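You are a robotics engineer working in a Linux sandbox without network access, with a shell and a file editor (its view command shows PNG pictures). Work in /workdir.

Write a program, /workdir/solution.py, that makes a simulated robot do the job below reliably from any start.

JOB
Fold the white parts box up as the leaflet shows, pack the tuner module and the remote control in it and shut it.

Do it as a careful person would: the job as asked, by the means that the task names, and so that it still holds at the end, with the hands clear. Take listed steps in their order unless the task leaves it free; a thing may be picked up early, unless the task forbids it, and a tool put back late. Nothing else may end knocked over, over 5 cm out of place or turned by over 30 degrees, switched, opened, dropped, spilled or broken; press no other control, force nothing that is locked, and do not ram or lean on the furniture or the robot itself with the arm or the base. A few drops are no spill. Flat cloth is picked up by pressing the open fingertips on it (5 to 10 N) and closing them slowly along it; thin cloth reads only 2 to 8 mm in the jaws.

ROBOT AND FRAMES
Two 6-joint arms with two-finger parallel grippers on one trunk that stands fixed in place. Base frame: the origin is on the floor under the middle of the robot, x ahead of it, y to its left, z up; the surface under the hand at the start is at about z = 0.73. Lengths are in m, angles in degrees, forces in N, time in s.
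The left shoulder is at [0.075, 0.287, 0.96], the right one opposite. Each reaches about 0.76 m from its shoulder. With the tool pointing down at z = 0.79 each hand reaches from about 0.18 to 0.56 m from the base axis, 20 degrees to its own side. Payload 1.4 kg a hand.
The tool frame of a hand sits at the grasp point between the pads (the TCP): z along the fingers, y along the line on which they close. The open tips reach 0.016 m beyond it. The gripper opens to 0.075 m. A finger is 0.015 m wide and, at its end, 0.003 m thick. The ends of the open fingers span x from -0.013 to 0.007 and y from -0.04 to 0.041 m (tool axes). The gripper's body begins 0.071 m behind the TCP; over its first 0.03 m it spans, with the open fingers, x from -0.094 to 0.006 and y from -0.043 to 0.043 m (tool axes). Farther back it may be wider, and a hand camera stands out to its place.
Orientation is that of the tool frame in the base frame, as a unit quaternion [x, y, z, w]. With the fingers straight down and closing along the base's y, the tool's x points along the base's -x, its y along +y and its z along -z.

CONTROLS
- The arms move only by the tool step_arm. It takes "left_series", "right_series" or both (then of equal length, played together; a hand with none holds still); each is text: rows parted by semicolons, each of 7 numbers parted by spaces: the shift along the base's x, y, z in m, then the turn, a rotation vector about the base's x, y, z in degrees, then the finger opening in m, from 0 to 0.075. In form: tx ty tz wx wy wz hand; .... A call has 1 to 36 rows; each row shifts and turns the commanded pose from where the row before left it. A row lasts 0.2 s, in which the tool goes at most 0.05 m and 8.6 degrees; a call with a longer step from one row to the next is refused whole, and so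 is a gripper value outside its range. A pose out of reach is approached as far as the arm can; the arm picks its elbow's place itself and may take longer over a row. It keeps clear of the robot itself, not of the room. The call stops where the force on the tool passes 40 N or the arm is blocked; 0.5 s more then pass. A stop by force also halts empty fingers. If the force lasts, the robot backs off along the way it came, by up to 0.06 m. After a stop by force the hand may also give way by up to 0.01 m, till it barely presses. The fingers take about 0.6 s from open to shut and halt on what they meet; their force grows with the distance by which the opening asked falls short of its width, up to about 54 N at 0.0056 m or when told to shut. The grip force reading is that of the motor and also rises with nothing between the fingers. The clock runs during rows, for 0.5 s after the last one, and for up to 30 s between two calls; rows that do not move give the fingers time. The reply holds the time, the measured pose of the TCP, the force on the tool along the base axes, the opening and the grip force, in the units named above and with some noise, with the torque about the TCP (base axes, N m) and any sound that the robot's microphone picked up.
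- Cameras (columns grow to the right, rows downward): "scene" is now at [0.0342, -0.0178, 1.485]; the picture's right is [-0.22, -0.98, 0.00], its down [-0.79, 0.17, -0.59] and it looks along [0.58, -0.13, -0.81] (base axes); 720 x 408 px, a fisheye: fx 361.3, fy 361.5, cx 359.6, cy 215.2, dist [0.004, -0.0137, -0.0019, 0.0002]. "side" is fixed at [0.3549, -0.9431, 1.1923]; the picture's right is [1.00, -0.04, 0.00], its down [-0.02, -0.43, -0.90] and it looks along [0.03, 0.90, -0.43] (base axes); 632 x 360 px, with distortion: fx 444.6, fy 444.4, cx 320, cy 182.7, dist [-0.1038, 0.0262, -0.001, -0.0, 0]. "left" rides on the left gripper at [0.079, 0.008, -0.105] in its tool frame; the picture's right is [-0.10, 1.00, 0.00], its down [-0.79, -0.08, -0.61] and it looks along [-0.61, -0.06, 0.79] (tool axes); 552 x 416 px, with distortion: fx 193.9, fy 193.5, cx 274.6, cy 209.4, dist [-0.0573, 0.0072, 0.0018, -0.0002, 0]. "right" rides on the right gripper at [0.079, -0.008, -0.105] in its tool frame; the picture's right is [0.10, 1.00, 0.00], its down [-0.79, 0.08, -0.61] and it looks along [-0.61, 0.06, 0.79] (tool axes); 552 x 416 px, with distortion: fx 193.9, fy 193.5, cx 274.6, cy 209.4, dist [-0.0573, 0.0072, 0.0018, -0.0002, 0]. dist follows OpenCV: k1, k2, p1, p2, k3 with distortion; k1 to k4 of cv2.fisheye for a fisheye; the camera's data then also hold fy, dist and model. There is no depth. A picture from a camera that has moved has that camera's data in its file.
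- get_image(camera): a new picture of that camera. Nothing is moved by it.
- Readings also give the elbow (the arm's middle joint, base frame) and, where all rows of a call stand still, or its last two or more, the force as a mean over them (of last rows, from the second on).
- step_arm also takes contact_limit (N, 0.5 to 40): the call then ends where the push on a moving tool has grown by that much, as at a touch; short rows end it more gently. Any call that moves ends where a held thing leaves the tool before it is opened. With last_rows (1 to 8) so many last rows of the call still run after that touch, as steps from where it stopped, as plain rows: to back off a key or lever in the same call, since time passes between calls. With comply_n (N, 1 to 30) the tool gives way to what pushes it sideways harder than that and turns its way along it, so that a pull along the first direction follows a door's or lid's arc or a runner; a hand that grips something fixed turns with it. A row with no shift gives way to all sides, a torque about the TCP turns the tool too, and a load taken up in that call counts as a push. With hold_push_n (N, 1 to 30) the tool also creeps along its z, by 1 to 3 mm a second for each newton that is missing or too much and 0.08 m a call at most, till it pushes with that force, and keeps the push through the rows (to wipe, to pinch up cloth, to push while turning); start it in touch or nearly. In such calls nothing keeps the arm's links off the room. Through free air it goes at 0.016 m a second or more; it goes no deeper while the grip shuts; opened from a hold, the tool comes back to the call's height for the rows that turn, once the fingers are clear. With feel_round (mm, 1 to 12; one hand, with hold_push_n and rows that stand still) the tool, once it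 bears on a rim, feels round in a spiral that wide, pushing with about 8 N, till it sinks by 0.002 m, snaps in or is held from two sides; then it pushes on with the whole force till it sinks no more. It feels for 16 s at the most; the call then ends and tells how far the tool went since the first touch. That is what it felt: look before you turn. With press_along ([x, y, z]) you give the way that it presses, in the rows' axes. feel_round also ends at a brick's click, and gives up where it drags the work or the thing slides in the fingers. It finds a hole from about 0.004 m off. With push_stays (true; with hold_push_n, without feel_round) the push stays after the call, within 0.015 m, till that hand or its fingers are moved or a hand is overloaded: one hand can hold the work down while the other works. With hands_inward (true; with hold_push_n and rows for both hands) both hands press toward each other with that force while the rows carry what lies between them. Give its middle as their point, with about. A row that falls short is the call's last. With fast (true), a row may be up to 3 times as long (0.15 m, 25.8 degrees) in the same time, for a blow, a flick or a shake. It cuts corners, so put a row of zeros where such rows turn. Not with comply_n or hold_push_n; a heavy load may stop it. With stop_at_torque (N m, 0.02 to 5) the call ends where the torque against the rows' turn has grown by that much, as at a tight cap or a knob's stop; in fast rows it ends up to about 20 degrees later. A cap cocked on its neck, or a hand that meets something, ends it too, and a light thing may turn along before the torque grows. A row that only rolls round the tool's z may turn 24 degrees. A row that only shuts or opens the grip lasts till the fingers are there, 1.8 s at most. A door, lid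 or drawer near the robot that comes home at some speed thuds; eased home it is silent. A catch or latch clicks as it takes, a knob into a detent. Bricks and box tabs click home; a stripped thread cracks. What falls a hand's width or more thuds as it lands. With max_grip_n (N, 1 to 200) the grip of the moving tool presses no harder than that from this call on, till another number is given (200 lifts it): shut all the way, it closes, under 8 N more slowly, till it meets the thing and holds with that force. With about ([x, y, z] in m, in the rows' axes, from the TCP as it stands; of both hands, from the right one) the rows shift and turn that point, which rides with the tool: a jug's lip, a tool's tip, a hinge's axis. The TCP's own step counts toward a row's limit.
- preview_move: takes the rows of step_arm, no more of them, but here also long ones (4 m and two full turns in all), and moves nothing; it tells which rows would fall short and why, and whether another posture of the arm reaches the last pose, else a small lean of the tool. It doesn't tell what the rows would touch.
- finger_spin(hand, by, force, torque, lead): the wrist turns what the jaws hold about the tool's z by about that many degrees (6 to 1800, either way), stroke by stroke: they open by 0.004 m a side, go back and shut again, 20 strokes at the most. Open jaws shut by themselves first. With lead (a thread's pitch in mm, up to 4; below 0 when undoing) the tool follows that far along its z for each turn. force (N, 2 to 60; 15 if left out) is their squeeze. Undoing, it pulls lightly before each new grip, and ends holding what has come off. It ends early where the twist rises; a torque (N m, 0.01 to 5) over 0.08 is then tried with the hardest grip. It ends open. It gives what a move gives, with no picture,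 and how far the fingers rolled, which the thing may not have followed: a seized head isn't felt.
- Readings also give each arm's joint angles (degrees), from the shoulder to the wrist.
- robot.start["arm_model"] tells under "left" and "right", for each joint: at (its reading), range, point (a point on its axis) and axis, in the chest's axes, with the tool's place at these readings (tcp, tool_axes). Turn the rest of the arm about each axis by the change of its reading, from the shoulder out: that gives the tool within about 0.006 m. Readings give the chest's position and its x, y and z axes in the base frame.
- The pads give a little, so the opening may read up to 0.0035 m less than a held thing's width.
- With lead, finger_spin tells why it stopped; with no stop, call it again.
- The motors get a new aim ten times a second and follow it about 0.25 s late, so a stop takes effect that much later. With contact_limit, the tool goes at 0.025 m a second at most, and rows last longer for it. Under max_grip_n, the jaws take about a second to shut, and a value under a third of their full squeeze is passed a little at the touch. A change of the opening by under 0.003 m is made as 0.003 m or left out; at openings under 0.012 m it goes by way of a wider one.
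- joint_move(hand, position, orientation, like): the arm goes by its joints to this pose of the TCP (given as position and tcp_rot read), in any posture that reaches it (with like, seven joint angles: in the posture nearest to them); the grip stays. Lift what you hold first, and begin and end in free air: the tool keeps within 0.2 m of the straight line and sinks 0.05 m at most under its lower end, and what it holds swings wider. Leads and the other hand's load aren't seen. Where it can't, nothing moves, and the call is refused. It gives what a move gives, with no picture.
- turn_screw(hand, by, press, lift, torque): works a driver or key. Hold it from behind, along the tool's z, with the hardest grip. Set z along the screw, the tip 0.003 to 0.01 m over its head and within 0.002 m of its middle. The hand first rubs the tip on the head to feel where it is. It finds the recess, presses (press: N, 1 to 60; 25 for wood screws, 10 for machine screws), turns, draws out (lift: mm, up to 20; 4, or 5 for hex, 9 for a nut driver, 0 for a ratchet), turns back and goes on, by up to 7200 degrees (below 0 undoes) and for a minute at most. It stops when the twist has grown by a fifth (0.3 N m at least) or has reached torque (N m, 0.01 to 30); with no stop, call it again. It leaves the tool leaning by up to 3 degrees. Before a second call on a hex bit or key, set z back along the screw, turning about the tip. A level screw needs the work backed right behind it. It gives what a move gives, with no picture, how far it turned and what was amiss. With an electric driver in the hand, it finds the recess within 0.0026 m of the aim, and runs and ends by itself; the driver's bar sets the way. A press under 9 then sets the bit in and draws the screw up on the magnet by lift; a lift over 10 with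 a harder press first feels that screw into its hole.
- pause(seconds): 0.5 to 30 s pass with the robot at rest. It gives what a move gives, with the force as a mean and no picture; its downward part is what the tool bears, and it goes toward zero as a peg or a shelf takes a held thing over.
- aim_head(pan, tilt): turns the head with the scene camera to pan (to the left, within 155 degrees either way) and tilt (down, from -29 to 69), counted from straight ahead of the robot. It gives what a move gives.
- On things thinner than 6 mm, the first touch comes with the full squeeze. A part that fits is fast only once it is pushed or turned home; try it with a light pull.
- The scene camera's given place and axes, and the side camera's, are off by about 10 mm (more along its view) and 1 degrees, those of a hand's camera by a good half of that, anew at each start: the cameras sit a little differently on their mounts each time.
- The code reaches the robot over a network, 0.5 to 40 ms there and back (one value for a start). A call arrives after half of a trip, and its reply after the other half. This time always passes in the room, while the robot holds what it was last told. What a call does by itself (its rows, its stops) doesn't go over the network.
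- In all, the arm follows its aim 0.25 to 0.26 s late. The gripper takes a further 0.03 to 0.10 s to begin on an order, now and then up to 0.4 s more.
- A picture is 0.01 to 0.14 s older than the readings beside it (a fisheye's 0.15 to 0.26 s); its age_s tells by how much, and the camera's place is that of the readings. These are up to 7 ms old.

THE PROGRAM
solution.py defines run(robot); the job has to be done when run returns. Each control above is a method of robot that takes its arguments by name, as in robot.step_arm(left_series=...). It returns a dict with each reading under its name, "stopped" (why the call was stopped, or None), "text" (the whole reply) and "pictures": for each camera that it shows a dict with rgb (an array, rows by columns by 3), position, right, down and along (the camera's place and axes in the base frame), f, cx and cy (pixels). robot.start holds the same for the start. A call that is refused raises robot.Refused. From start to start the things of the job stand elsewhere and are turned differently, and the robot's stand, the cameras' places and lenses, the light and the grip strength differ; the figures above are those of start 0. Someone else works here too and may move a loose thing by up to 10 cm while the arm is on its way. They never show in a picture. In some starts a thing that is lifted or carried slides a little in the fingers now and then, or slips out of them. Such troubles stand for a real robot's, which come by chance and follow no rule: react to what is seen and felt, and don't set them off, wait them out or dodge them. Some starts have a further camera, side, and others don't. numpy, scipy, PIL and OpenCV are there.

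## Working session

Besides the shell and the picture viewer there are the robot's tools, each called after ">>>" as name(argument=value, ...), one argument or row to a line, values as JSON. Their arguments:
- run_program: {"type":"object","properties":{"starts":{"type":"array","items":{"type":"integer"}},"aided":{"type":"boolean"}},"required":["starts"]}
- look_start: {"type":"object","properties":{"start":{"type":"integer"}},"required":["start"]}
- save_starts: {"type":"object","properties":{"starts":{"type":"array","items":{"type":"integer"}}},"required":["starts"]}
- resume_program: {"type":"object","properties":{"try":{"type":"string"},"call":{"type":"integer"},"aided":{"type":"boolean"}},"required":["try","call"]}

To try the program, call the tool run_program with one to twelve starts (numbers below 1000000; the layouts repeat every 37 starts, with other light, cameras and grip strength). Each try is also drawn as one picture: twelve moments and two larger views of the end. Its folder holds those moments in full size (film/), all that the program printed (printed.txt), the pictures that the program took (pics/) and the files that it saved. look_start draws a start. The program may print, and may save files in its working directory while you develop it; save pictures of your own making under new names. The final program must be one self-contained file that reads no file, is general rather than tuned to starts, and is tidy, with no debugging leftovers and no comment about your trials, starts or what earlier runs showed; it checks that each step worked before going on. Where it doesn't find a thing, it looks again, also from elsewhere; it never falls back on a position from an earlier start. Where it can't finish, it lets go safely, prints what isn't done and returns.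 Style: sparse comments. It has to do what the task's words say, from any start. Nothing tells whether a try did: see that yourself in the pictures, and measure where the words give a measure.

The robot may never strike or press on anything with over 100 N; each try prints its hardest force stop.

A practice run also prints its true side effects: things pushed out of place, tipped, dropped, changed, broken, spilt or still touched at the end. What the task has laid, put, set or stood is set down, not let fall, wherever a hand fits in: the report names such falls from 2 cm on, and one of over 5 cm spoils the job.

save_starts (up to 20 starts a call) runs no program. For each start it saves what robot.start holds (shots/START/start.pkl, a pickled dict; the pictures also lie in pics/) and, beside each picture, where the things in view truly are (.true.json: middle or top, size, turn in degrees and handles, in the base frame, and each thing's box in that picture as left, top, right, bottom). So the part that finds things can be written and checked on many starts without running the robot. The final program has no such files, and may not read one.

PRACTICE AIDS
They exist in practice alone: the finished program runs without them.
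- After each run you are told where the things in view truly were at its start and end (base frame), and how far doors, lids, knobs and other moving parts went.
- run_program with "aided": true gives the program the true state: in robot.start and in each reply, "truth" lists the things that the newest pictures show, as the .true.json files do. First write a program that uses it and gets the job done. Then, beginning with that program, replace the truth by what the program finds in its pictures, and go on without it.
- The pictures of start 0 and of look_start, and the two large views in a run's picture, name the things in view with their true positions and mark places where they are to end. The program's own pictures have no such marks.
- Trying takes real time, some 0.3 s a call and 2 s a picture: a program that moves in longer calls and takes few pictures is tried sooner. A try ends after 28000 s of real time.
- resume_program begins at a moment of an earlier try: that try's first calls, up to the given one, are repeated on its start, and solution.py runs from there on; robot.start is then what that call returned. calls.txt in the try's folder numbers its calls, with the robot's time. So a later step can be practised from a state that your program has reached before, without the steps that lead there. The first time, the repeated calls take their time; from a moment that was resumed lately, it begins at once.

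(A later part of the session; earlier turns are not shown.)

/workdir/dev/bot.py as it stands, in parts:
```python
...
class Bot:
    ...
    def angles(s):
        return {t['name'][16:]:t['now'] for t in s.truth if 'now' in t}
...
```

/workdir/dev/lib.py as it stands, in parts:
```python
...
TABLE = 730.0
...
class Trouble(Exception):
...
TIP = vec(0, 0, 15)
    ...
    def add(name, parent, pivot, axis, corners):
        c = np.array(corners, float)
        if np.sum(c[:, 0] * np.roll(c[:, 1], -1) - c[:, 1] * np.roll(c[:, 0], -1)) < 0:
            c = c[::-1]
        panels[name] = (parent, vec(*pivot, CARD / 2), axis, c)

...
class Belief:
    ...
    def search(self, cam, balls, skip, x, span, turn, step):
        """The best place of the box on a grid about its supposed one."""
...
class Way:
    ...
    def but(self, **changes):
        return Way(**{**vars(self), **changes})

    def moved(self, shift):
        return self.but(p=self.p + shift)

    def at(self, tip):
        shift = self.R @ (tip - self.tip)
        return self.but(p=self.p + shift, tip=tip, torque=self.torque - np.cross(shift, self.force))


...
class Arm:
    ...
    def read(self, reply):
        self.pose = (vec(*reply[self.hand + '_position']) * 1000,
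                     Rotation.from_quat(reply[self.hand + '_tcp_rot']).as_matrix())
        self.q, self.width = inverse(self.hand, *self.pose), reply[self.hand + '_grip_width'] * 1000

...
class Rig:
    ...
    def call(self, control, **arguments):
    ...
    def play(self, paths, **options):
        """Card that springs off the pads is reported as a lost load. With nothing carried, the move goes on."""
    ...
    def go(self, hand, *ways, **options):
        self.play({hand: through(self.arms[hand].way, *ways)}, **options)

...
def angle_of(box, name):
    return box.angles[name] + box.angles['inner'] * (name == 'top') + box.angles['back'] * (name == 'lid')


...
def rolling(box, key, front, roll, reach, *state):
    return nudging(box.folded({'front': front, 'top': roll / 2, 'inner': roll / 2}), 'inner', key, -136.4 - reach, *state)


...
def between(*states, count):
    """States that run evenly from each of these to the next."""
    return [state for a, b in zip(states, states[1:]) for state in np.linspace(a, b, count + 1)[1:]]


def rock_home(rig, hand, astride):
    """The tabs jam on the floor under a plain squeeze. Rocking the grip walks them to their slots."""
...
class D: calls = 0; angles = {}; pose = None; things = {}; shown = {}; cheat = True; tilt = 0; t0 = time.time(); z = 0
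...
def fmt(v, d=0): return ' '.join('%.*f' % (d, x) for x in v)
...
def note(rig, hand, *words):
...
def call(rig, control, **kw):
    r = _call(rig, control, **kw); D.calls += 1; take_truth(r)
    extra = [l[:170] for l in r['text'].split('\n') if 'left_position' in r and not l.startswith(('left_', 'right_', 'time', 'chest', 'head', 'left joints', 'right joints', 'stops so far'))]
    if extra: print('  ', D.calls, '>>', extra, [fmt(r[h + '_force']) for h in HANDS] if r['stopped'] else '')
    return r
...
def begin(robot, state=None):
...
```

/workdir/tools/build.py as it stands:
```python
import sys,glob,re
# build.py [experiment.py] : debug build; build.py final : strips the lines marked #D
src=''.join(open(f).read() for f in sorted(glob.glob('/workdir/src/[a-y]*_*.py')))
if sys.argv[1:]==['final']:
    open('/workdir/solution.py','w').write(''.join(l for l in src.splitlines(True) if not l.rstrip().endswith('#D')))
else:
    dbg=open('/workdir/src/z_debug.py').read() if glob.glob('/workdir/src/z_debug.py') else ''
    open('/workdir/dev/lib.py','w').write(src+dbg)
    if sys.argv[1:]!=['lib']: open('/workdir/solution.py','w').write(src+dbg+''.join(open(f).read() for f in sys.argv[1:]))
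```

```bash
cd /workdir; cat > exp/e.py <<'E'
def show(rig, hand, *w):
    D.shown = {k: v for k, v in D.shown.items() if k not in ('top', 'inner', 'front', 'left side', 'right side')}
    note(rig, hand, *w, 'grip', rig.reply[hand + '_grip_force'])
def run(robot):
    rig = begin(robot, ('065_start82', 277))
    hand, key = 'left', (0, 1, 0)
    astride = rolling(rig.box, key, 90, 180, 42, 0, 10).at(TIP)
    for grip in (6, 10, 15):
        rig.play({hand: [astride.but(opening=13.0).moved(Z * 18)] * 4}, max_grip_n=200); show(rig, hand, 'caged')
        rig.play({hand: [astride.but(opening=0.0).moved(Z * 18)] * 5}, max_grip_n=grip); show(rig, hand, 'squeezed', grip)
        for f in (1, 2, 2.6):
            rig.go(hand, astride.but(opening=0.0, force=-Z * f * grip * 0.7).moved(Z * 8), max_grip_n=grip); show(rig, hand, 'drag', f)
E
python tools/build.py exp/e.py; grep -E "pressed|nudged| left \|" runs/065_start{77,79,82,89,75,81}/log.txt | grep side | cut -c1-150
```

```text
runs/065_start77/log.txt:87 pressed | l tip -58 -4 25 err 1 -4 -5 F 4 -0 -10 g 0.0 | LFear -12 Lside 142 LBear -12
runs/065_start77/log.txt:142 pressed | r tip 58 3 25 err -1 3 -5 F -3 0 -11 g 0.0 | RFear -17 Rside 144 RBear -18
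runs/065_start77/log.txt:184 nudged | r tip -94 19 38 err 3 -1 -4 F 3 0 -0 g 40.3 | Lside 92 LBear 98 | box moved 0 0 0 tilt 2
runs/065_start77/log.txt:185 left | r tip -110 21 81 err 2 2 -4 F 0 1 3 g 40.3 | Lside 84
runs/065_start77/log.txt:222 nudged | r tip 95 22 40 err -2 2 -2 F -3 0 1 g 40.3 | Rside 92
runs/065_start77/log.txt:223 left | r tip 112 19 86 err -0 -1 1 F 0 0 1 g 40.3 | Rside 86
runs/065_start79/log.txt:73 pressed | r tip -71 45 22 err -12 -0 -8 F 5 1 -7 g 0.0 | Lside 138 LFear -7 LBear -7
runs/065_start79/log.txt:129 pressed | r tip 59 1 27 err 0 1 -3 F -3 -0 -12 g 0.0 | RFear -21 Rside 146 RBear -21
runs/065_start79/log.txt:171 nudged | r tip -95 20 37 err 2 0 -5 F 3 -0 -1 g 40.0 | front 2 Lside 92 | box moved 1 0 0 tilt 2
runs/065_start79/log.txt:172 left | r tip -112 20 81 err -0 0 -4 F 1 1 3 g 39.8 | Lside 82
runs/065_start79/log.txt:209 nudged | r tip 95 20 42 err -2 0 0 F -3 1 1 g 40.5 | Rside 92
runs/065_start79/log.txt:210 left | r tip 112 18 85 err 0 -2 0 F 0 2 2 g 40.3 | Rside 86
runs/065_start82/log.txt:56 pressed | l tip -78 -55 14 err -19 -10 -16 F 6 -0 -10 g 0.0 | LFear -6 Lside 138 LBear -6
runs/065_start82/log.txt:123 pressed | r tip 59 2 28 err 0 2 -2 F -3 -0 -14 g 0.0 | RFear -22 RBear -22 Rside 146
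runs/065_start82/log.txt:165 nudged | r tip -94 30 43 err 3 -0 1 F 3 -1 -3 g 40.5 | Lside 92 LBear 94
runs/065_start82/log.txt:166 left | r tip -111 31 80 err 1 1 -5 F 0 1 2 g 40.3 | Lside 82
runs/065_start82/log.txt:225 nudged | r tip 95 19 42 err -2 -1 0 F -3 1 2 g 40.3 | Rside 92
runs/065_start82/log.txt:226 left | r tip 111 19 87 err -1 -1 2 F 0 -0 -1 g 40.1 | Rside 87
runs/065_start89/log.txt:81 pressed | r tip 56 2 27 err -2 2 -3 F -4 -0 -13 g 0.0 | RBear -17 Rside 144 RFear -16
runs/065_start89/log.txt:153 pressed | r tip -59 5 22 err -0 5 -8 F 4 0 -11 g 0.0 | LBear -18 Lside 144 LFear -18
runs/065_start89/log.txt:195 nudged | r tip 96 21 41 err -1 1 -1 F -3 1 1 g 40.3 | Rside 92
runs/065_start89/log.txt:196 left | r tip 111 21 84 err -1 1 -1 F -0 -2 -2 g 39.9 | Rside 85
runs/065_start89/log.txt:233 nudged | r tip -95 21 38 err 2 1 -4 F 3 -0 -1 g 40.6 | front 2 Lside 92 | box moved 0 -1 0 tilt 2
runs/065_start89/log.txt:234 left | r tip -109 20 80 err 3 1 -5 F 0 1 3 g 40.3 | front 0 Lside 86
runs/065_start75/log.txt:56 pressed | l tip -57 0 26 err 2 0 -4 F 5 -0 -7 g 0.0 | Lside 143 LBear -14 LFear -14
runs/065_start75/log.txt:121 pressed | l tip 58 0 27 err -1 0 -2 F -3 0 -13 g 0.0 | Rside 146 RFear -22 RBear -22
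runs/065_start75/log.txt:162 nudged | r tip -95 17 36 err 2 -3 -6 F 3 0 -0 g 40.3 | Lside 92 LBear 98
runs/065_start75/log.txt:163 left | r tip -110 22 78 err 2 2 -7 F 0 1 3 g 39.5 | Lside 85
runs/065_start75/log.txt:219 nudged | r tip 95 27 43 err -2 3 1 F -3 -1 -2 g 40.3 | Rside 92
runs/065_start75/log.txt:220 left | r tip 112 23 85 err 0 -1 0 F 0 0 2 g 39.9 | Rside 86
runs/065_start81/log.txt:56 pressed | r tip 59 0 27 err -0 0 -3 F -4 0 -12 g 0.0 | RFear -17 RBear -18 Rside 144
runs/065_start81/log.txt:143 pressed | r tip -62 6 21 err -3 6 -8 F 5 1 -10 g 0.0 | LFear -14 Lside 143 LBear -14
runs/065_start81/log.txt:185 nudged | r tip 95 20 42 err -2 -0 0 F -3 1 2 g 40.6 | Rside 92
runs/065_start81/log.txt:186 left | r tip 112 20 86 err -0 0 1 F 0 0 1 g 40.3 | Rside 86
runs/065_start81/log.txt:223 nudged | r tip -94 18 42 err 3 -1 -0 F 3 -1 -2 g 40.3 | Lside 92
runs/065_start81/log.txt:224 left | r tip -109 21 83 err 3 2 -2 F 0 2 3 g 39.9 | Lside 85
```

>>> resume_program(
  try="065_start82",
  call=277,
  aided=true,
)

```text
start 82: the program ran to its end; ended at 581 s after 15 calls; force stops 0; side effects: parts box is still touched; parts box front is still touched; parts box inner is still touched; picture: runs/067_start82/film.png
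truly, at the start (base frame, m): white parts box middle [0.449, -0.049, 0.731], turned -135.0 degrees; tuner module middle [0.345, 0.237, 0.738], turned -107.0 degrees; white parts box inside top [0.451, -0.05, 0.733], turned -135.0 degrees; remote control middle [0.548, -0.387, 0.738], turned 84.0 degrees; green magnet ring middle [0.338, -0.536, 0.745], turned -78.0 degrees; blue magnet ring middle [0.338, -0.602, 0.745], turned -78.0 degrees; white parts box inner wall middle [0.333, 0.068, 0.731], turned to -0.0 degrees (shut 90.0, open 0.0); white parts box wall top middle [0.356, 0.045, 0.731], turned to -0.0 degrees (shut 90.0, open 0.0); white parts box front wall middle [0.378, 0.022, 0.731], turned to -0.0 degrees (shut 90.0, open 0.0); spacer ring middle [0.343, -0.669, 0.745], turned -90.0 degrees; ring board middle [0.388, -0.635, 0.737], turned -90.0 degrees; red magnet ring middle [0.433, -0.6, 0.745], turned -105.0 degrees; spacer ring middle [0.438, -0.535, 0.745], turned -90.0 degrees; white parts box left front ear middle [0.47, 0.109, 0.731], turned to -0.0 degrees (shut 90.0, open 0.0); white parts box right front ear middle [0.292, -0.068, 0.731], turned to -0.0 degrees (shut 90.0, open 0.0); green magnet ring middle [0.433, -0.668, 0.745], turned -105.0 degrees
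truly, at the end (base frame, m): white parts box middle [0.431, -0.056, 0.731], turned 171.0 degrees; tuner module middle [0.345, 0.237, 0.738], turned -107.0 degrees; white parts box inside top [0.431, -0.058, 0.733], turned 171.0 degrees; remote control middle [0.548, -0.387, 0.738], turned 84.0 degrees; white parts box inner wall middle [0.441, 0.008, 0.764], turned to 119.0 degrees (shut 90.0, open 0.0); white parts box front wall middle [0.442, 0.014, 0.761], turned to 90.4 degrees (shut 90.0, open 0.0); white parts box wall top middle [0.441, 0.011, 0.791], turned to 60.6 degrees (shut 90.0, open 0.0); white parts box back wall middle [0.415, -0.156, 0.731], turned to 0.1 degrees (shut 90.0, open 0.0); white parts box right front ear middle [0.374, 0.021, 0.761], turned to 90.0 degrees (shut 90.0, open 0.0); white parts box right back ear middle [0.353, -0.11, 0.761], turned to 96.4 degrees (shut 90.0, open 0.0); white parts box left front ear middle [0.509, 0.0, 0.762], turned to 90.0 degrees (shut 90.0, open 0.0); white parts box left back ear middle [0.488, -0.132, 0.761], turned to 93.9 degrees (shut 90.0, open 0.0); white parts box right side middle [0.335, -0.041, 0.761], turned to 88.0 degrees (shut 90.0, open 0.0); white parts box left side middle [0.527, -0.071, 0.761], turned to 87.9 degrees (shut 90.0, open 0.0); white parts box lid middle [0.401, -0.25, 0.732], turned to -0.1 degrees (shut 90.0, open 0.0); white parts box right lid wing middle [0.288, -0.236, 0.732], turned to 0.1 degrees (shut 90.0, open 0.0)
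truly, parts that move: white parts box inner wall turns from 90 (shut) to 0 (open) degrees: -0 at the start, -1 to 121.6 on the way, 119 at the end; white parts box wall top turns from 90 (shut) to 0 (open) degrees: -0 at the start, -0 to 60.6 on the way, 60.6 at the end; white parts box front wall turns from 90 (shut) to 0 (open) degrees: -0 at the start, -0 to 90.5 on the way, 90.4 at the end; white parts box left front ear turns from 90 (shut) to 0 (open) degrees: -0 at the start, -0 to 93.4 on the way, 90 at the end; white parts box right front ear turns from 90 (shut) to 0 (open) degrees: -0 at the start, -0 to 91.3 on the way, 90 at the end; white parts box back wall turns from 90 (shut) to 0 (open) degrees: 0.1 at the start, 0.1 to 0.2 on the way, 0.1 at the end; white parts box right back ear turns from 90 (shut) to 0 (open) degrees: 96.4 at the start, 96.4 to 96.4 on the way, 96.4 at the end; white parts box left back ear turns from 90 (shut) to 0 (open) degrees: 93.9 at the start, 93.9 to 93.9 on the way, 93.9 at the end
```

```bash
cd /workdir; cut -c1-200 runs/067_start82/log.txt; sed -n 1,30p runs/065_start82/log.txt | cut -c1-200
```

```text
278 caged grip 5.9 | l tip 0 -68 31 err 0 2 -5 F -0 -1 1 g 12.2 | inner 122 top 51 front 90 Rside 88 Lside 88
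279 squeezed 6 grip 5.1 | l tip 0 -68 31 err 0 2 -5 F -0 -1 1 g 12.2 | inner 122 top 51 front 90 Rside 88 Lside 88
280 drag 1 grip 4.2 | l tip -0 -67 28 err -0 2 2 F -0 -0 -8 g 11.8 | inner 121 top 53 front 90 Rside 88 Lside 88
281 drag 2 grip 9.0 | l tip 0 -69 22 err 0 1 -4 F -0 -1 -8 g 9.1 | inner 121 top 58 front 90 Rside 88 Lside 88
282 drag 2.6 grip 8.3 | l tip 0 -69 22 err 0 1 -4 F -0 -1 -7 g 8.9 | inner 120 top 59 front 90 Rside 88 Lside 88
283 caged grip 2.5 | l tip 1 -67 25 err 1 3 -10 F -0 -2 7 g 13.5 | inner 119 top 54 front 90 Rside 88 Lside 88
284 squeezed 10 grip 11.1 | l tip 1 -69 26 err 1 0 -9 F -0 -1 6 g 8.9 | inner 121 top 58 front 90 Rside 88 Lside 88
285 drag 1 grip 11.4 | l tip -0 -69 23 err -0 1 -3 F -0 -1 -8 g 8.7 | inner 120 top 59 front 90 Rside 88 Lside 88
286 drag 2 grip 11.2 | l tip -0 -69 22 err -0 1 -3 F -0 -1 -11 g 8.9 | inner 120 top 60 front 90 Rside 88 Lside 88
287 drag 2.6 grip 10.6 | l tip 0 -69 21 err 0 1 -4 F -0 -1 -14 g 8.9 | inner 119 top 60 front 90 Rside 88 Lside 88
288 caged grip 1.5 | l tip 1 -68 24 err 1 2 -12 F -0 -1 7 g 13.1 | inner 119 top 54 front 90 Rside 88 Lside 88
289 squeezed 15 grip 12.6 | l tip 1 -69 24 err 1 0 -11 F -0 -1 6 g 8.7 | inner 121 top 59 front 90 Rside 88 Lside 88
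290 drag 1 grip 12.3 | l tip 2 -68 20 err 2 2 -6 F 0 -1 -11 g 8.7 | inner 120 top 60 front 90 Rside 88 Lside 88
291 drag 2 grip 12.9 | l tip 1 -69 19 err 1 1 -7 F -0 -1 -16 g 8.7 | inner 119 top 60 front 90 Rside 88 Lside 88
292 drag 2.6 grip 14.4 | l tip 2 -69 13 err 2 0 -12 F -0 -1 -20 g 9.1 | inner 119 top 61 front 90 Rside 88 Lside 88
   4 VISION scene True 0.84 -4.1 -9.5 0.2 {}
7 table ((250.0), (720.0)) |
   7 SEEN tuner  scene True 0.81 at 349 232 err 5 -4 -1 z 0 tilt 0
   7 SEEN remote scene True 0.67 at 551 -388 err -3 1 -3 z 0 tilt 0
7 == bend up the left side (left, 45, 1, 12) 1.20 at 450 -50 226 |
17 pinch from -0 inset 11 top 53 end 63 wait 0.0 | l tip -86 -45 71 err -0 0 -4 F -0 -0 3 g 75.0 | Lside 16
26 pinch from 16 inset 12 top 70 end 59 wait 0.0 | l tip -84 -45 72 err 0 -0 -3 F -0 -0 3 g 75.0 | Lside 28
35 pinch from 27 inset 16 top 85 end 53 wait 0.0 | l tip -82 -45 71 err -1 0 -4 F -0 -0 2 g 74.7 | Lside 38
44 pinch from 37 inset 21 top 150 end 14 wait 0.0 | l tip -34 -47 72 err 2 -2 -3 F -0 -0 2 g 74.9 | Lside 63
46 == crease the left side (left, 45, 0, -10, 0) (right, 55 50 3, -90, 10, -90) 1.00 at 448 -46 226 |
56 pressed | l tip -78 -55 14 err -19 -10 -16 F 6 -0 -10 g 0.0 | LFear -6 Lside 138 LBear -6
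57 up | l tip -118 -47 86 err 1 -2 -4 F -0 -1 5 g 0.0 | LFear -1 Lside 81 LBear -1
63 SHIFT 451 -44 226 -> 398 -30 179 left (left side, 25, 1, 35, 1) 0.6 |
69 shifted | l tip -104 -25 35 err -2 0 -0 F 1 1 -1 g 2.5 | | box moved -48 13 -46 tilt 0
   72 VISION left False 0.40 -3.0 6.0 0.0 {}
   73 VISION scene True 0.85 -1.2 3.7 0.6 {}
   73 VISION left False 0.37 -1.2 3.7 0.6 {}
73 == bend up the right side (right, 0, 1, 25) 0.84 at 400 -32 180 |
84 pinch from 0 inset 11 top 53 end 63 wait 0.0 | r tip 85 1 74 err -0 1 -1 F 2 1 6 g 75.0 | Rside 21
93 pinch from 21 inset 14 top 77 end 57 wait 0.0 | r tip 83 1 77 err -0 1 2 F 1 0 3 g 74.5 | Rside 29 | box moved 3 0 -1 tilt 0
102 pinch from 30 inset 17 top 89 end 51 wait 0.0 | r tip 81 -0 74 err 1 -0 -1 F 2 2 6 g 75.0 | Rside 42
111 pinch from 43 inset 24 top 150 end 16 wait 0.0 | r tip 36 1 74 err 4 1 -1 F 1 1 2 g 75.0 | Rside 66
113 == crease the right side (right, 0, -90, 5, 0) (left, -50 -160 3, 90, 10, 45) 1.00 at 406 -29 179 |
123 pressed | r tip 59 2 28 err 0 2 -2 F -3 -0 -14 g 0.0 | RFear -22 RBear -22 Rside 146
124 up | r tip 117 -0 89 err 0 -0 -1 F 0 -0 4 g 0.0 | RFear -8 RBear -8 Rside 86
   126 VISION right True 0.75 1.6 6.8 1.1 {'RFear': '-18/-8'}
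130 == fold in the left front ear (left, -1, 41, 3, 0) (right, 0 50 3, -90, 10, 45) 1.00 at 406 -29 179 |
139 cracked | l tip -55 -84 17 err 4 2 -4 F 1 1 1 g 44.6 | LFear 69 Lside 83
141 swept | l tip -56 -51 21 err 2 4 -2 F -0 1 -0 g 53.4 | LFear 115 Lside 78
142 top | l tip -76 -36 24 err 1 -3 -0 F -0 1 -2 g 26.6 | LFear 150
```

```bash
cd /workdir; cat > exp/e.py <<'E'
def show(rig, hand, *w):
    D.shown = {k: v for k, v in D.shown.items() if k not in ('left side',)}
    note(rig, hand, *w, '%.1f' % D.angles['left side'])
def run(robot):
    rig = begin(robot, ('065_start82', 165))
    hand, key, ear = 'right', (1, 15, 3, 0), 'left back ear'
    way = functools.partial(righting, rig.box, ear, key)
    for wait in (10, 10, 20, 30):
        rig.call('pause', seconds=wait); show(rig, hand, 'held', wait)
        rig.go(hand, way(0, 42, 1.5), way(3, 42), way(14, 42)); show(rig, hand, 'free')
        rig.go(hand, way(10, 42, 1), way(3, 42, 2), way(0, 42, 3), way(-1, 42, 3.5))
    rig.go(hand, way(0, 42, 1.5), way(3, 42), way(14, 42)); show(rig, hand, 'free')
    for wait in (10, 30, 30):
        rig.call('pause', seconds=wait); show(rig, hand, 'left alone', wait)
E
python tools/build.py exp/e.py; grep -E "== crease" runs/065_start79/log.txt | head -3 | cut -c1-150
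```

```text
63 == crease the left side (right, -45, 0, -10, 0) (left, 55 -50 3, 130, 10, 90) 1.00 at 379 11 166 |
119 == crease the right side (right, 0, -90, 5, 0) (left, -50 -160 3, 50, 10, 45) 1.00 at 401 22 178 |
```

>>> resume_program(
  try="065_start82",
  call=165,
  aided=true,
)

```text
start 82: the program ran to its end; ended at 465 s after 16 calls; force stops 0; side effects: parts box front is still touched; parts box left back ear is still touched; picture: runs/068_start82/film.png
truly, at the start (base frame, m): white parts box middle [0.449, -0.049, 0.731], turned -135.0 degrees; tuner module middle [0.345, 0.237, 0.738], turned -107.0 degrees; white parts box inside top [0.451, -0.05, 0.733], turned -135.0 degrees; remote control middle [0.548, -0.387, 0.738], turned 84.0 degrees; green magnet ring middle [0.338, -0.536, 0.745], turned -78.0 degrees; blue magnet ring middle [0.338, -0.602, 0.745], turned -78.0 degrees; white parts box inner wall middle [0.333, 0.068, 0.731], turned to -0.0 degrees (shut 90.0, open 0.0); white parts box wall top middle [0.356, 0.045, 0.731], turned to -0.0 degrees (shut 90.0, open 0.0); white parts box front wall middle [0.378, 0.022, 0.731], turned to -0.0 degrees (shut 90.0, open 0.0); spacer ring middle [0.343, -0.669, 0.745], turned -90.0 degrees; ring board middle [0.388, -0.635, 0.737], turned -90.0 degrees; red magnet ring middle [0.433, -0.6, 0.745], turned -105.0 degrees; spacer ring middle [0.438, -0.535, 0.745], turned -90.0 degrees; white parts box left front ear middle [0.47, 0.109, 0.731], turned to -0.0 degrees (shut 90.0, open 0.0); white parts box right front ear middle [0.292, -0.068, 0.731], turned to -0.0 degrees (shut 90.0, open 0.0); green magnet ring middle [0.433, -0.668, 0.745], turned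 -105.0 degrees
truly, at the end (base frame, m): white parts box middle [0.401, -0.037, 0.732], turned 179.0 degrees; tuner module middle [0.345, 0.237, 0.738], turned -107.0 degrees; white parts box inside top [0.401, -0.038, 0.733], turned 179.0 degrees; remote control middle [0.548, -0.387, 0.738], turned 84.0 degrees; white parts box front wall middle [0.403, 0.064, 0.731], turned to -0.0 degrees (shut 90.0, open 0.0); white parts box wall top middle [0.403, 0.097, 0.731], turned to 0.5 degrees (shut 90.0, open 0.0); white parts box left side middle [0.502, -0.038, 0.76], turned to 80.8 degrees (shut 90.0, open 0.0); white parts box left back ear middle [0.472, -0.111, 0.765], turned to 79.6 degrees (shut 90.0, open 0.0); white parts box inner wall middle [0.404, 0.128, 0.732], turned to 0.1 degrees (shut 90.0, open 0.0); white parts box left front ear middle [0.474, 0.031, 0.765], turned to 88.7 degrees (shut 90.0, open 0.0); white parts box right front ear middle [0.3, 0.062, 0.76], turned to -8.1 degrees (shut 90.0, open 0.0); white parts box back wall middle [0.399, -0.137, 0.732], turned to -0.1 degrees (shut 90.0, open 0.0); white parts box right side middle [0.302, -0.035, 0.761], turned to 85.5 degrees (shut 90.0, open 0.0); white parts box left lid wing middle [0.511, -0.238, 0.732], turned to 0.1 degrees (shut 90.0, open 0.0); white parts box lid middle [0.398, -0.233, 0.731], turned to 0.1 degrees (shut 90.0, open 0.0); white parts box right back ear middle [0.296, -0.132, 0.76], turned to -8.2 degrees (shut 90.0, open 0.0)
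truly, parts that move: white parts box inner wall turns from 90 (shut) to 0 (open) degrees: -0 at the start, -0.1 to 0.2 on the way, 0.1 at the end; white parts box wall top turns from 90 (shut) to 0 (open) degrees: -0 at the start, -0.1 to 0.5 on the way, 0.5 at the end; white parts box front wall turns from 90 (shut) to 0 (open) degrees: -0 at the start, -0.1 to 0.8 on the way, -0 at the end; white parts box left front ear turns from 90 (shut) to 0 (open) degrees: -0 at the start, -6 to 150 on the way, 88.7 at the end; white parts box right front ear turns from 90 (shut) to 0 (open) degrees: -0 at the start, -22.2 to 0.1 on the way, -8.1 at the end; white parts box right back ear turns from 90 (shut) to 0 (open) degrees: 0 at the start, -22.4 to 0.5 on the way, -8.2 at the end; white parts box right side turns from 90 (shut) to 0 (open) degrees: -0 at the start, -0 to 146.1 on the way, 85.5 at the end; white parts box right lid wing turns from 90 (shut) to 0 (open) degrees: 0 at the start, 0 to 0.2 on the way, 0.1 at the end
```

```bash
cd /workdir; cut -c1-200 runs/068_start82/log.txt
```

```text
166 held 10 92.0 | r tip -94 29 43 err 3 -1 1 F 3 -1 -2 g 40.5 | Lside 92 LBear 94
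167 free 82.2 | r tip -107 29 48 err 5 -1 6 F -1 -0 -2 g 40.5 | Lside 82 LBear 99
169 held 10 92.0 | r tip -93 29 42 err 4 -1 0 F 3 -0 -1 g 40.7 | Lside 92 LBear 95
170 free 84.6 | r tip -105 27 46 err 7 -3 4 F -1 1 0 g 40.5 | Lside 85 LBear 100
172 held 20 92.0 | r tip -93 27 42 err 4 -3 0 F 3 -0 -1 g 40.7 | Lside 92 LBear 96 | box moved -3 0 1 tilt 0
173 free 84.9 | r tip -107 27 44 err 5 -3 2 F -0 1 1 g 40.3 | Lside 85
175 held 30 92.0 | r tip -92 28 40 err 5 -2 -2 F 4 1 1 g 40.7 | Lside 92 LBear 92
176 free 82.0 | r tip -109 28 44 err 3 -2 2 F -0 1 1 g 40.3 | Lside 82
178 free 81.6 | r tip -112 30 42 err 0 -0 -0 F -0 1 1 g 40.3 | Lside 82 LBear 82
179 left alone 10 81.2 | r tip -113 30 42 err -1 -0 -0 F -0 1 0 g 40.3 | Lside 81
180 left alone 30 80.8 | r tip -114 31 42 err -2 1 -0 F 0 0 0 g 40.3 | Lside 81 LBear 80
181 left alone 30 80.8 | r tip -114 31 42 err -2 1 -0 F 0 0 -0 g 40.3 | Lside 81
```

```bash
cd /workdir; cat > exp/roll2.py <<'E'
def show(rig, hand, *w):
    D.shown = {k: v for k, v in D.shown.items() if k not in ('top', 'inner', 'front', 'left side', 'right side')}
    note(rig, hand, *w)
def roll2(rig, hand, key, F=14, G=36):
    def way(*state): return rolling(rig.box, key, *state)
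    box = rig.box
    spot = way(box.angles['front'], angle_of(box, 'top'), 56, 40).moved(box.way(0, -14, -12))
    entry = spot.moved(Z * max(TABLE + 6 - spot.p[2], 0))
    front, roll = rig.box.angles['front'], angle_of(rig.box, 'top')
    rig.go(hand, entry.moved(rig.box.way(0, 14)))
    states = [(front, roll, 52, 40, 0, 0, 0), (max(front, 15), roll + 15, 48, 40, 0, 2, 0),
              (max(front, 45), roll + 22, 47, 35, 0, 2, 0), (max(front, 70), roll + 24, 46, 24, 20, 2, 0),
              (88, roll + 26, 46, 14, G, 2.3, 0), (88, 65, 44, 5, G, 3, 0)]
    rig.play({hand: [way(*state) for state in between(*states, count=5)]}); show(rig, hand, 'up')
    rig.play({hand: [way(*state) for state in between(states[-1], (89, 88, 44, 0, G, 4, 0), count=4)]}); show(rig, hand, 'level')
    level = way(89, 92, 44, 0, G, 0, 0)
    heel = level.at(level.tip * (1, -1, 1))
    for f in (0.5, 0.75, 1):
        rig.go(hand, heel.but(force=rig.box.way(0, 2, -F * f))); show(rig, hand, 'heel', f)
    states = [(89, 88, 44, 0, G, 4, 0), (88, 75, 44, 0, G, 3, 0), (88, 75, 44, 8, 72, 3, 0), (88, 78, 44, 20, 72, 4, -1),
              (89, 100, 44, 18, 66, 4.5, 0), (90, 122, 45, 12, 51, 4.5, 2), (90, 141, 44, 7, 38, 3, 3),
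              (90, 153, 43, 3, 29, 1.5, 3), (90, 166, 41, 0, 18, 0, 2)]
    rig.go(hand, way(*states[0])); show(rig, hand, 'eased')
    S = between(*states, count=4)
    for i in range(0, len(S), 4):
        rig.play({hand: [way(*s) for s in S[i:i+4]]}); show(rig, hand, fmt(S[i+3][:2]))
    print(rock_home(rig, hand, way(90, 180, 42, 0, 10).at(TIP)))
E
(cat exp/roll2.py; cat <<'E'
def run(robot):
    roll2(begin(robot, ('065_start82', 272)), 'left', (0, 1, 0))
E
) > exp/e.py; python tools/build.py exp/e.py
```

```text
(no output)
```

>>> resume_program(
  try="065_start82",
  call=272,
  aided=true,
)

```text
start 82: the program ran to its end; ended at 598 s after 32 calls; force stops 0; side effects: parts box is still touched; picture: runs/069_start82/film.png
truly, at the start (base frame, m): white parts box middle [0.449, -0.049, 0.731], turned -135.0 degrees; tuner module middle [0.345, 0.237, 0.738], turned -107.0 degrees; white parts box inside top [0.451, -0.05, 0.733], turned -135.0 degrees; remote control middle [0.548, -0.387, 0.738], turned 84.0 degrees; green magnet ring middle [0.338, -0.536, 0.745], turned -78.0 degrees; blue magnet ring middle [0.338, -0.602, 0.745], turned -78.0 degrees; white parts box inner wall middle [0.333, 0.068, 0.731], turned to -0.0 degrees (shut 90.0, open 0.0); white parts box wall top middle [0.356, 0.045, 0.731], turned to -0.0 degrees (shut 90.0, open 0.0); white parts box front wall middle [0.378, 0.022, 0.731], turned to -0.0 degrees (shut 90.0, open 0.0); spacer ring middle [0.343, -0.669, 0.745], turned -90.0 degrees; ring board middle [0.388, -0.635, 0.737], turned -90.0 degrees; red magnet ring middle [0.433, -0.6, 0.745], turned -105.0 degrees; spacer ring middle [0.438, -0.535, 0.745], turned -90.0 degrees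; white parts box left front ear middle [0.47, 0.109, 0.731], turned to -0.0 degrees (shut 90.0, open 0.0); white parts box right front ear middle [0.292, -0.068, 0.731], turned to -0.0 degrees (shut 90.0, open 0.0); green magnet ring middle [0.433, -0.668, 0.745], turned -105.0 degrees
truly, at the end (base frame, m): white parts box middle [0.432, -0.056, 0.731], turned 171.0 degrees; tuner module middle [0.345, 0.237, 0.738], turned -107.0 degrees; white parts box inside top [0.431, -0.058, 0.733], turned 171.0 degrees; remote control middle [0.548, -0.387, 0.738], turned 84.0 degrees; white parts box inner wall middle [0.444, 0.025, 0.795], turned to 70.5 degrees (shut 90.0, open 0.0); white parts box back wall middle [0.416, -0.155, 0.732], turned to 0.3 degrees (shut 90.0, open 0.0); white parts box wall top middle [0.449, 0.05, 0.781], turned to 34.2 degrees (shut 90.0, open 0.0); white parts box right back ear middle [0.353, -0.109, 0.762], turned to 96.3 degrees (shut 90.0, open 0.0); white parts box front wall middle [0.446, 0.033, 0.754], turned to 51.9 degrees (shut 90.0, open 0.0); white parts box left back ear middle [0.492, -0.133, 0.764], turned to 93.8 degrees (shut 90.0, open 0.0); white parts box right front ear middle [0.374, 0.023, 0.762], turned to 89.1 degrees (shut 90.0, open 0.0); white parts box left front ear middle [0.513, 0.001, 0.764], turned to 88.1 degrees (shut 90.0, open 0.0); white parts box right side middle [0.335, -0.041, 0.761], turned to 86.6 degrees (shut 90.0, open 0.0); white parts box left side middle [0.531, -0.072, 0.76], turned to 81.6 degrees (shut 90.0, open 0.0); white parts box lid middle [0.401, -0.25, 0.732], turned to -0.4 degrees (shut 90.0, open 0.0); white parts box right lid wing middle [0.288, -0.235, 0.732], turned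 to 0.1 degrees (shut 90.0, open 0.0)
truly, parts that move: white parts box inner wall turns from 90 (shut) to 0 (open) degrees: -0 at the start, -1 to 121.4 on the way, 70.5 at the end; white parts box wall top turns from 90 (shut) to 0 (open) degrees: -0 at the start, -0 to 60.2 on the way, 34.2 at the end; white parts box front wall turns from 90 (shut) to 0 (open) degrees: -0 at the start, -0 to 90.5 on the way, 51.9 at the end; white parts box left front ear turns from 90 (shut) to 0 (open) degrees: -0 at the start, -0 to 98.4 on the way, 88.1 at the end; white parts box right front ear turns from 90 (shut) to 0 (open) degrees: -0 at the start, -0 to 91.9 on the way, 89.1 at the end; white parts box back wall turns from 90 (shut) to 0 (open) degrees: 0.1 at the start, 0 to 0.3 on the way, 0.3 at the end; white parts box right back ear turns from 90 (shut) to 0 (open) degrees: 96.4 at the start, 96.3 to 96.4 on the way, 96.3 at the end; white parts box left back ear turns from 90 (shut) to 0 (open) degrees: 93.9 at the start, 93.8 to 93.9 on the way, 93.8 at the end
```

```bash
cd /workdir; cut -c1-200 runs/069_start82/log.txt
```

```text
274 up | l tip 0 -25 92 err 0 6 5 F 0 1 -4 g 36.3 | inner 13 top 44 front 90 LFear 96 Rside 86 Lside 81 | box moved 1 3 0 tilt 0
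275 level | l tip -1 -19 74 err -1 5 6 F 0 -1 -5 g 36.5 | inner 31 top 49 front 90 Rside 86 Lside 81
276 heel 0.5 | l tip -0 -54 65 err -0 9 0 F 0 1 -7 g 36.3 | inner 42 top 47 front 90 Rside 86 Lside 82
277 heel 0.75 | l tip 0 -54 64 err 0 8 -1 F 0 -0 -8 g 36.3 | inner 40 top 48 front 90 RFear 92 Rside 86 Lside 82
278 heel 1 | l tip 0 -54 64 err 0 8 -2 F -0 0 -12 g 36.3 | inner 40 top 49 front 90 Rside 86 Lside 82
279 eased | l tip -1 -19 66 err -1 5 -2 F -0 -1 -5 g 36.5 | inner 40 top 50 front 89 Rside 86 Lside 82
280 88 75 | l tip -1 -23 78 err -1 5 -1 F -0 -1 0 g 36.3 | inner 34 top 45 front 88 LFear 92 RFear 90 Rside 86 Lside 82
281 88 75 | l tip -1 -21 77 err -1 7 -2 F 0 -1 0 g 72.2 | inner 34 top 46 front 88 Rside 86 Lside 82
282 88 78 | l tip -0 -26 72 err -0 2 -5 F -0 -1 -1 g 72.4 | inner 38 top 52 front 83 LFear 89 Rside 86 Lside 82
283 89 100 | l tip 1 -20 61 err 1 3 2 F -0 -0 -6 g 66.7 | inner 45 top 52 front 88 LFear 96 Rside 86 Lside 83
284 90 122 | l tip 1 -21 51 err 1 6 11 F -0 0 -8 g 51.7 | inner 61 top 46 front 90 LFear 98 Rside 86 Lside 84
285 90 141 | l tip 1 -32 36 err 1 4 7 F -0 1 -5 g 37.8 | inner 79 top 55 front 90 LFear 92 Rside 86 Lside 86
286 90 153 | l tip 1 -41 32 err 1 3 9 F -0 2 -6 g 27.4 | inner 95 top 55 front 89 LFear 90 Rside 86 Lside 86
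   287 >> ['stopped in row 4 (left hand): the held thing left the tool; the commanded pose is now the measured one'] ['-0 -0 0', '1 -0 0']
289 90 166 | l tip 1 -50 28 err 1 3 7 F -0 2 -6 g 18.2 | inner 111 top 53 front 90 Rside 87 Lside 87
291 rocked | l tip -1 -68 21 err -1 2 4 F -0 0 -5 g 8.6 | inner 120 top 60
292 rocked | l tip -0 -68 21 err -0 1 3 F -0 -0 -3 g 8.6 |
293 rocked | l tip -1 -68 20 err -1 1 3 F -0 0 -5 g 8.6 |
294 rocked | l tip -1 -69 20 err -1 1 2 F -0 0 -5 g 8.6 |
295 rocked | l tip -0 -69 19 err -0 1 1 F -0 0 -4 g 8.6 |
296 rocked | l tip -0 -69 18 err -0 1 1 F -0 0 -4 g 8.6 |
297 rocked | l tip -1 -69 18 err -1 1 1 F -0 -0 -3 g 8.6 |
298 rocked | l tip -1 -69 18 err -1 1 1 F -0 -0 -3 g 8.6 |
299 rocked | l tip -1 -69 18 err -1 1 0 F -0 -0 -3 g 8.6 |
300 rocked | l tip -1 -69 17 err -1 1 -0 F -0 -0 -3 g 8.6 |
301 rocked | l tip -1 -69 17 err -1 1 -1 F -0 -0 -3 g 8.6 |
302 rocked | l tip -1 -69 16 err -1 1 -1 F 0 -0 -1 g 8.6 |
304 open | l tip 3 -68 85 err 3 2 -3 F -0 -1 5 g 29.5 | inner 70 top 34 front 52 Lside 82
False
```

```bash
cd /workdir; cat > /tmp/press.py <<'E'
import glob,re,sys
rows=[]
for f in sorted(glob.glob('/workdir/runs/%s*/log.txt' % sys.argv[1])):
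    key=None; seen=set()
    L=open(f).read().split('\n')
    for i,l in enumerate(L):
        m=re.search(r'== crease the (\w+) side \((\w+), (.*?)\) \(', l)
        if m: key=m.groups()
        elif '==' in l: key=None
        if key and ' pressed ' in l:
            a=re.search(r'[RL]side (-?\d+)', l); e=re.search(r'[RL]Fear (-?\d+)', l)
            up=[x for x in L[i+1:i+4] if ' up ' in x]
            r=re.search(r'[RL]side (-?\d+)', up[0]) if up else None; e2=re.search(r'[RL]Fear (-?\d+)', up[0]) if up else None
            t=re.search(r'tip (\S+) (\S+) (\S+) err (\S+) (\S+) (\S+) F (\S+) (\S+) (\S+)', l).groups()
            s=1 if key[0]=='right' else -1
            rows.append((key[2], f.split('/')[-2][:3]+'_'+f.split('start')[-1][:2], 'again' if key[0] in seen else '', int(a[1]) if a else None, int(e[1]) if e else None, int(r[1]) if r else None, int(e2[1]) if e2 else None, 'x %d z %s' % (s*int(t[0]), t[2]), 'Fin %d Fz %s' % (-s*int(t[6]), t[8])))
            seen.add(key[0])
for r in sorted(rows, key=lambda r:(r[0].split(', ')[1:], r[3] or 0)): print(*r)
E
python /tmp/press.py '06[0-5]'
```

```text
45, -45, -10, -25 061_55  143 -14 84 -1 x 68 z 18 Fin 6 Fz -11
0, -45, -10, 25 065_81  143 -14 84 -1 x 62 z 21 Fin 5 Fz -10
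0, -45, -10, 25 063_37  144 -16 84 -4 x 59 z 21 Fin 4 Fz -11
0, -45, -10, 25 063_50  144 -15 84 -2 x 59 z 22 Fin 4 Fz -11
0, -45, -10, 25 063_63  144 -17 85 -4 x 57 z 22 Fin 4 Fz -12
-45, -45, -10, 25 065_84  144 -20 84 -8 x 55 z 21 Fin 4 Fz -11
0, -45, -10, 25 065_89  144 -18 85 -5 x 59 z 22 Fin 4 Fz -11
0, -45, 5, 0 063_71  145 -20 85 -7 x 58 z 24 Fin 4 Fz -14
45, -45, 5, 0 063_55  147 -28 86 -13 x 57 z 26 Fin 3 Fz -13
0, -45, 5, 0 061_71  150 -32 88 -14 x 55 z 21 Fin 4 Fz -17
45, -45, 5, 0 061_55  160 -74 94 -40 x 53 z 17 Fin 2 Fz -15
0, -90, -10, -25 065_88  142 -12 84 -1 x 59 z 22 Fin 5 Fz -9
0, -90, -10, -25 063_55  143 -14 84 -1 x 60 z 22 Fin 5 Fz -10
0, -90, -10, 0 065_77  144 -17 85 -5 x 58 z 25 Fin 3 Fz -11
0, -90, -10, 0 065_81  144 -17 85 -5 x 59 z 27 Fin 4 Fz -12
0, -90, -10, 0 065_89  144 -16 85 -4 x 56 z 27 Fin 4 Fz -13
0, -90, 5, 0 065_79  146 -21 85 -7 x 59 z 27 Fin 3 Fz -12
0, -90, 5, 0 065_82  146 -22 86 -8 x 59 z 28 Fin 3 Fz -14
0, -90, 5, 0 063_49  147 -30 87 -14 x 56 z 26 Fin 4 Fz -13
-45, -90, 5, 0 065_80  147 -28 86 -13 x 55 z 27 Fin 3 Fz -12
0, -90, 5, 0 063_37  148 -30 87 -14 x 59 z 29 Fin 4 Fz -13
0, -90, 5, 0 063_47  150 -38 88 -17 x 57 z 29 Fin 4 Fz -14
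0, -90, 5, 0 065_84  156 -62 90 -29 x 54 z 26 Fin 3 Fz -12
0, -90, 5, 0 061_37  160 -74 94 -40 x 55 z 21 Fin 3 Fz -14
-45, 0, -10, 0 065_79  138 -7 81 -1 x 71 z 22 Fin 5 Fz -7
45, 0, -10, 0 065_82  138 -6 81 -1 x 78 z 14 Fin 6 Fz -10
-45, 0, 5, 0 065_76  156 -60 90 -29 x 53 z 22 Fin 3 Fz -11
0, 45, -10, -25 063_47  144 -16 84 -4 x 60 z 22 Fin 4 Fz -11
45, 45, -10, 0 061_41  144 -17 85 -5 x 61 z 19 Fin 5 Fz -12
0, 45, 5, 0 063_50  146 -22 86 -8 x 60 z 26 Fin 4 Fz -14
0, 45, 5, 0 063_68  146 -27 86 -12 x 58 z 26 Fin 3 Fz -11
0, 45, 5, 0 065_88  146 -21 86 -8 x 60 z 26 Fin 3 Fz -12
0, 90, -10, 0 065_77  142 -12 84 -1 x 58 z 25 Fin 4 Fz -10
0, 90, -10, 0 065_75  143 -14 84 -1 x 57 z 26 Fin 5 Fz -7
0, 90, -10, 0 065_76  144 -16 85 -4 x 58 z 26 Fin 4 Fz -11
0, 90, -10, 0 063_71  145 -19 85 -6 x 60 z 26 Fin 4 Fz -13
0, 90, -10, 0 061_71  147 -24 86 -9 x 63 z 21 Fin 5 Fz -17
45, 90, 5, -25 061_37  146 -26 86 -11 x 56 z 18 Fin 4 Fz -15
0, 90, 5, 0 065_80  144 -20 85 -8 x 56 z 27 Fin 3 Fz -11
0, 90, 5, 0 063_49  146 -23 86 -9 x 58 z 27 Fin 4 Fz -13
0, 90, 5, 0 063_68  146 -21 86 -8 x 57 z 27 Fin 3 Fz -13
0, 90, 5, 0 065_75  146 -22 86 -8 x 58 z 27 Fin 3 Fz -13
0, 90, 5, 0 063_63  148 -26 87 -11 x 57 z 28 Fin 4 Fz -14
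0, 90, 5, 0 061_41  150 -33 88 -14 x 58 z 24 Fin 4 Fz -17
0, 90, 5, 0 063_47 again 156 -61 92 -30 x 54 z 23 Fin 3 Fz -11
```

```bash
cd /workdir; grep -n -B3 -A8 "side 156" runs/065_start76/log.txt | cut -c1-190 | head -30; echo; grep -n -B12 -A22 "Rside 156" runs/065_start84/log.txt | cut -c1-190
```

```text
15-   53 VISION scene True 0.68 -1.9 2.7 0.2 {}
16-57 pinch from 42 inset 24 top 150 end 15 wait 0.0 | l tip -31 -1 74 err 1 -1 -1 F -0 -0 0 g 74.6 | Lside 66
17-59 == crease the left side (right, -45, 0, 5, 0) (left, 55 0 3, 90, 10, 90) 1.00 at 356 107 135 |
18:68 pressed | r tip -53 47 22 err 6 2 -8 F 3 0 -11 g 0.0 | Lside 156 LFear -60 LBear -60
19-69 up | r tip -117 47 86 err -0 2 -4 F -1 0 3 g 0.0 | Lside 90 LFear -29 LBear -29
20-   71 VISION right True 0.81 0.6 5.1 0.9 {'LFear': '-15/-29'}
21-   75 VISION left True 0.83 0.6 5.2 0.9 {'LFear': '-15/-29'}
22-75 SHIFT 359 110 136 -> 383 95 179 left (left side, 0, 1, 0, 1) 0.6 |
23-   78 VISION left True 0.72 -0.7 2.6 0.2 {'LFear': '-20/-29'}
24-80 shifted | l tip -95 1 35 err 2 1 -1 F -0 -0 -2 g 2.4 | Lside 87 | box moved 23 -17 42 tilt 0
25-   83 VISION left True 0.78 3.1 5.4 0.5 {'LFear': '-22/-29'}
26-83 == bend up the right side (right, 45, 1, 25) 0.78 at 383 94 178 |

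10-   22 VISION right True 0.81 -14.1 -16.1 -1.8 {}
11-26 pinch from 19 inset 13 top 74 end 58 wait 0.0 | r tip 83 48 73 err -0 3 -2 F 1 1 5 g 74.9 | Rside 30
12-   28 VISION right True 0.83 -14.7 -15.4 -1.5 {}
13-   31 VISION right True 0.81 -14.7 -15.9 -1.5 {}
14-35 pinch from 30 inset 17 top 90 end 51 wait 0.0 | r tip 79 46 71 err 0 1 -4 F 1 1 4 g 74.9 | Rside 41
15-   37 VISION right True 0.79 -15.6 -14.7 -1.4 {}
16-   40 VISION right True 0.74 -15.7 -15.0 -1.4 {}
17-44 pinch from 42 inset 24 top 150 end 15 wait 0.0 | r tip 32 43 77 err -1 -2 2 F -0 -0 -1 g 74.9 | Rside 65
18-   46 VISION right True 0.83 -14.8 -13.9 -1.4 {}
19-46 == crease the right side (left, 0, -90, 5, 0) (right, -55 50 3, -90, 10, -45) 1.00 at 441 19 145 |
20-   49 VISION right True 0.81 -14.1 -13.4 -0.8 {}
21-   53 VISION left True 0.74 -8.1 -13.3 -2.0 {}
22:55 pressed | l tip 54 -1 26 err -5 -1 -4 F -3 0 -12 g 0.0 | RFear -62 Rside 156 RBear -62
23-56 up | l tip 119 1 90 err 2 1 -0 F 0 -1 4 g 0.0 | RFear -29 Rside 90 RBear -29
24-   58 VISION left True 0.72 -7.9 -13.5 -2.0 {'RFear': '-8/-29', 'Rside': '82/90', 'RBear': '-8/-29'}
25-   62 VISION right True 0.82 -8.4 -17.2 -2.1 {}
26-62 SHIFT 448 16 144 -> 413 20 179 left (right side, 0, -1, 0, 1) 0.6 |
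27-   66 VISION left True 0.71 -7.3 -18.3 -2.4 {}
28-68 shifted | l tip 96 0 37 err -1 0 1 F 0 0 -1 g 2.6 | | box moved -39 5 36 tilt 0
29-   71 VISION left True 0.74 -4.8 -18.7 -3.3 {}
30-71 == bend up the left side (left, 45, -1, -12) 0.72 at 413 21 179 |
31-   74 VISION left True 0.84 -2.3 -19.8 -3.8 {}
32-   77 VISION left True 0.71 -2.3 -19.6 -3.9 {}
33-81 pinch from -0 inset 11 top 52 end 63 wait 0.0 | l tip -82 -46 67 err 4 -1 -8 F -1 -1 3 g 74.6 | Lside 14
34-   83 VISION left True 0.80 -0.2 -19.7 -3.0 {}
35-   86 VISION left True 0.73 0.1 -19.7 -3.0 {}
36-90 pinch from 14 inset 12 top 68 end 60 wait 0.0 | l tip -86 -46 75 err -1 -1 -0 F -0 -0 2 g 74.6 | Lside 27
37-   92 VISION left True 0.84 1.1 -19.9 -3.6 {}
38-   95 VISION left True 0.71 0.5 -20.1 -3.6 {}
39-99 pinch from 27 inset 16 top 85 end 53 wait 0.0 | l tip -79 -46 73 err 2 -1 -2 F -0 -1 3 g 74.9 | Lside 35 | box moved -5 -1 0 tilt 0
40-   101 VISION left True 0.85 1.8 -18.5 -2.7 {}
41-   104 VISION left True 0.69 1.4 -18.6 -2.7 {}
42-108 pinch from 35 inset 20 top 149 end 14 wait 0.0 | l tip -36 -45 73 err 1 0 -2 F 0 0 0 g 74.9 | Lside 61
43-   110 VISION left True 0.83 0.4 -19.8 -2.8 {}
44-110 == crease the left side (right, -45, -45, -10, 25) (left, 55 -50 3, 90, 10, 90) 1.00 at 413 19 179 |
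```

```bash
cd /workdir; cat src/a_arm.py | sed -n 1,159p | grep -n -A22 "^HAND\|def attitude\|^TIP" | head -90; ls runs/069_start82/film | head -20
```

```text
19:HANDS = ('left', 'right')
20-TABLE = 730.0
21-X, Y, Z = np.eye(3)
22-ZERO = np.zeros(3)
23-
24-
25-class Trouble(Exception):
26-    pass
27-
28-
29-def vec(*v):
30-    return np.array(v, float)
31-
32-
33-def sin(a):
34-    return np.sin(np.radians(a))
35-
36-
37-def cos(a):
38-    return np.cos(np.radians(a))
39-
40-
41-def rot(v):
--
73:TIP = vec(0, 0, 15)
74-
75-
76-def chain(hand, q):
77-    """Points on the six joint axes, the axes, and the pose of the tool."""
78-    s = 1 if hand == 'right' else -1
79-    root = vec(60, -s * 300, 960)
80-    R = rot(Z * s * q[0])
81-    pitch = R[:, 1]
82-    points = [root, root + R @ (20, 0, 0)]
83-    for turn, link in zip(q[1:4], ((0, 0, 264), (-60, 0, 245), (0, 0, 74))):
84-        R = R @ rot(Y * turn)
85-        points.append(points[-1] + R @ link)
86-    sway = R[:, 0] * s
87-    R = R @ rot(X * s * (q[4] - 90)) @ rot(Z * s * q[5])
88-    axes = [Z * s, pitch, pitch, pitch, sway, R[:, 2] * s]
89-    return np.array(points + points[-1:]), np.array(axes), points[-1] + R @ (44, 0, 166), R
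90-
91-
92-def forward(hand, q):
93-    return chain(hand, q)[2:]
94-
95-
--
130:HAND = hand_shape()
131-BARE = len(HAND) - 5
132-
133-
134-def hand_balls(p, R, opening):
135-    return np.c_[p + (HAND[:, :3] + np.outer(HAND[:, 4], Y * opening / 2)) @ R.T, HAND[:, 3]]
136-
137-
138-def arm_balls(hand, q, opening):
139-    """The hand, then five balls on the upper arm, then the forearm and the wrist."""
140-    (_, shoulder, elbow, wrist, cross, _), axes, p, R = chain(hand, q)
141-    u = np.linspace(0, 1, 7)[:, None]
142-    root = elbow + rot(axes[1] * (q[1] + q[2])) @ (np.cross(axes[1], Z) * -60 + Z * 30)
143-    motor = cross - np.outer((40, 68), axes[4] * axes[0][2])
144-    links = np.r_[shoulder + (elbow - shoulder) * u[2:], root + (wrist - root) * u, motor]
145-    return np.r_[hand_balls(p, R, opening), np.c_[links, [42] * 5 + [52, 54, 54, 48, 40, 38, 48, 35, 40]]]
146-
147-
148-def gap(a, b):
149-    return (cdist(a[:, :3], b[:, :3]) - a[:, 3:] - b[:, 3]).min()
150-
151-
152-def chest_gap(balls):
--
157:def attitude(camera, toward=0, tilt=0):
158-    """Fingers down, the camera's side toward one azimuth and the hand's top tilted toward another."""
159-    return rot(rot(Z * toward) @ Y * tilt) @ rot(Z * (camera + 180)) @ DOWN
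00_547s.png
01_547s.png
02_547s.png
03_576s.png
04_576s.png
05_576s.png
06_576s.png
07_576s.png
08_576s.png
09_598s.png
10_598s.png
11_598s.png
```

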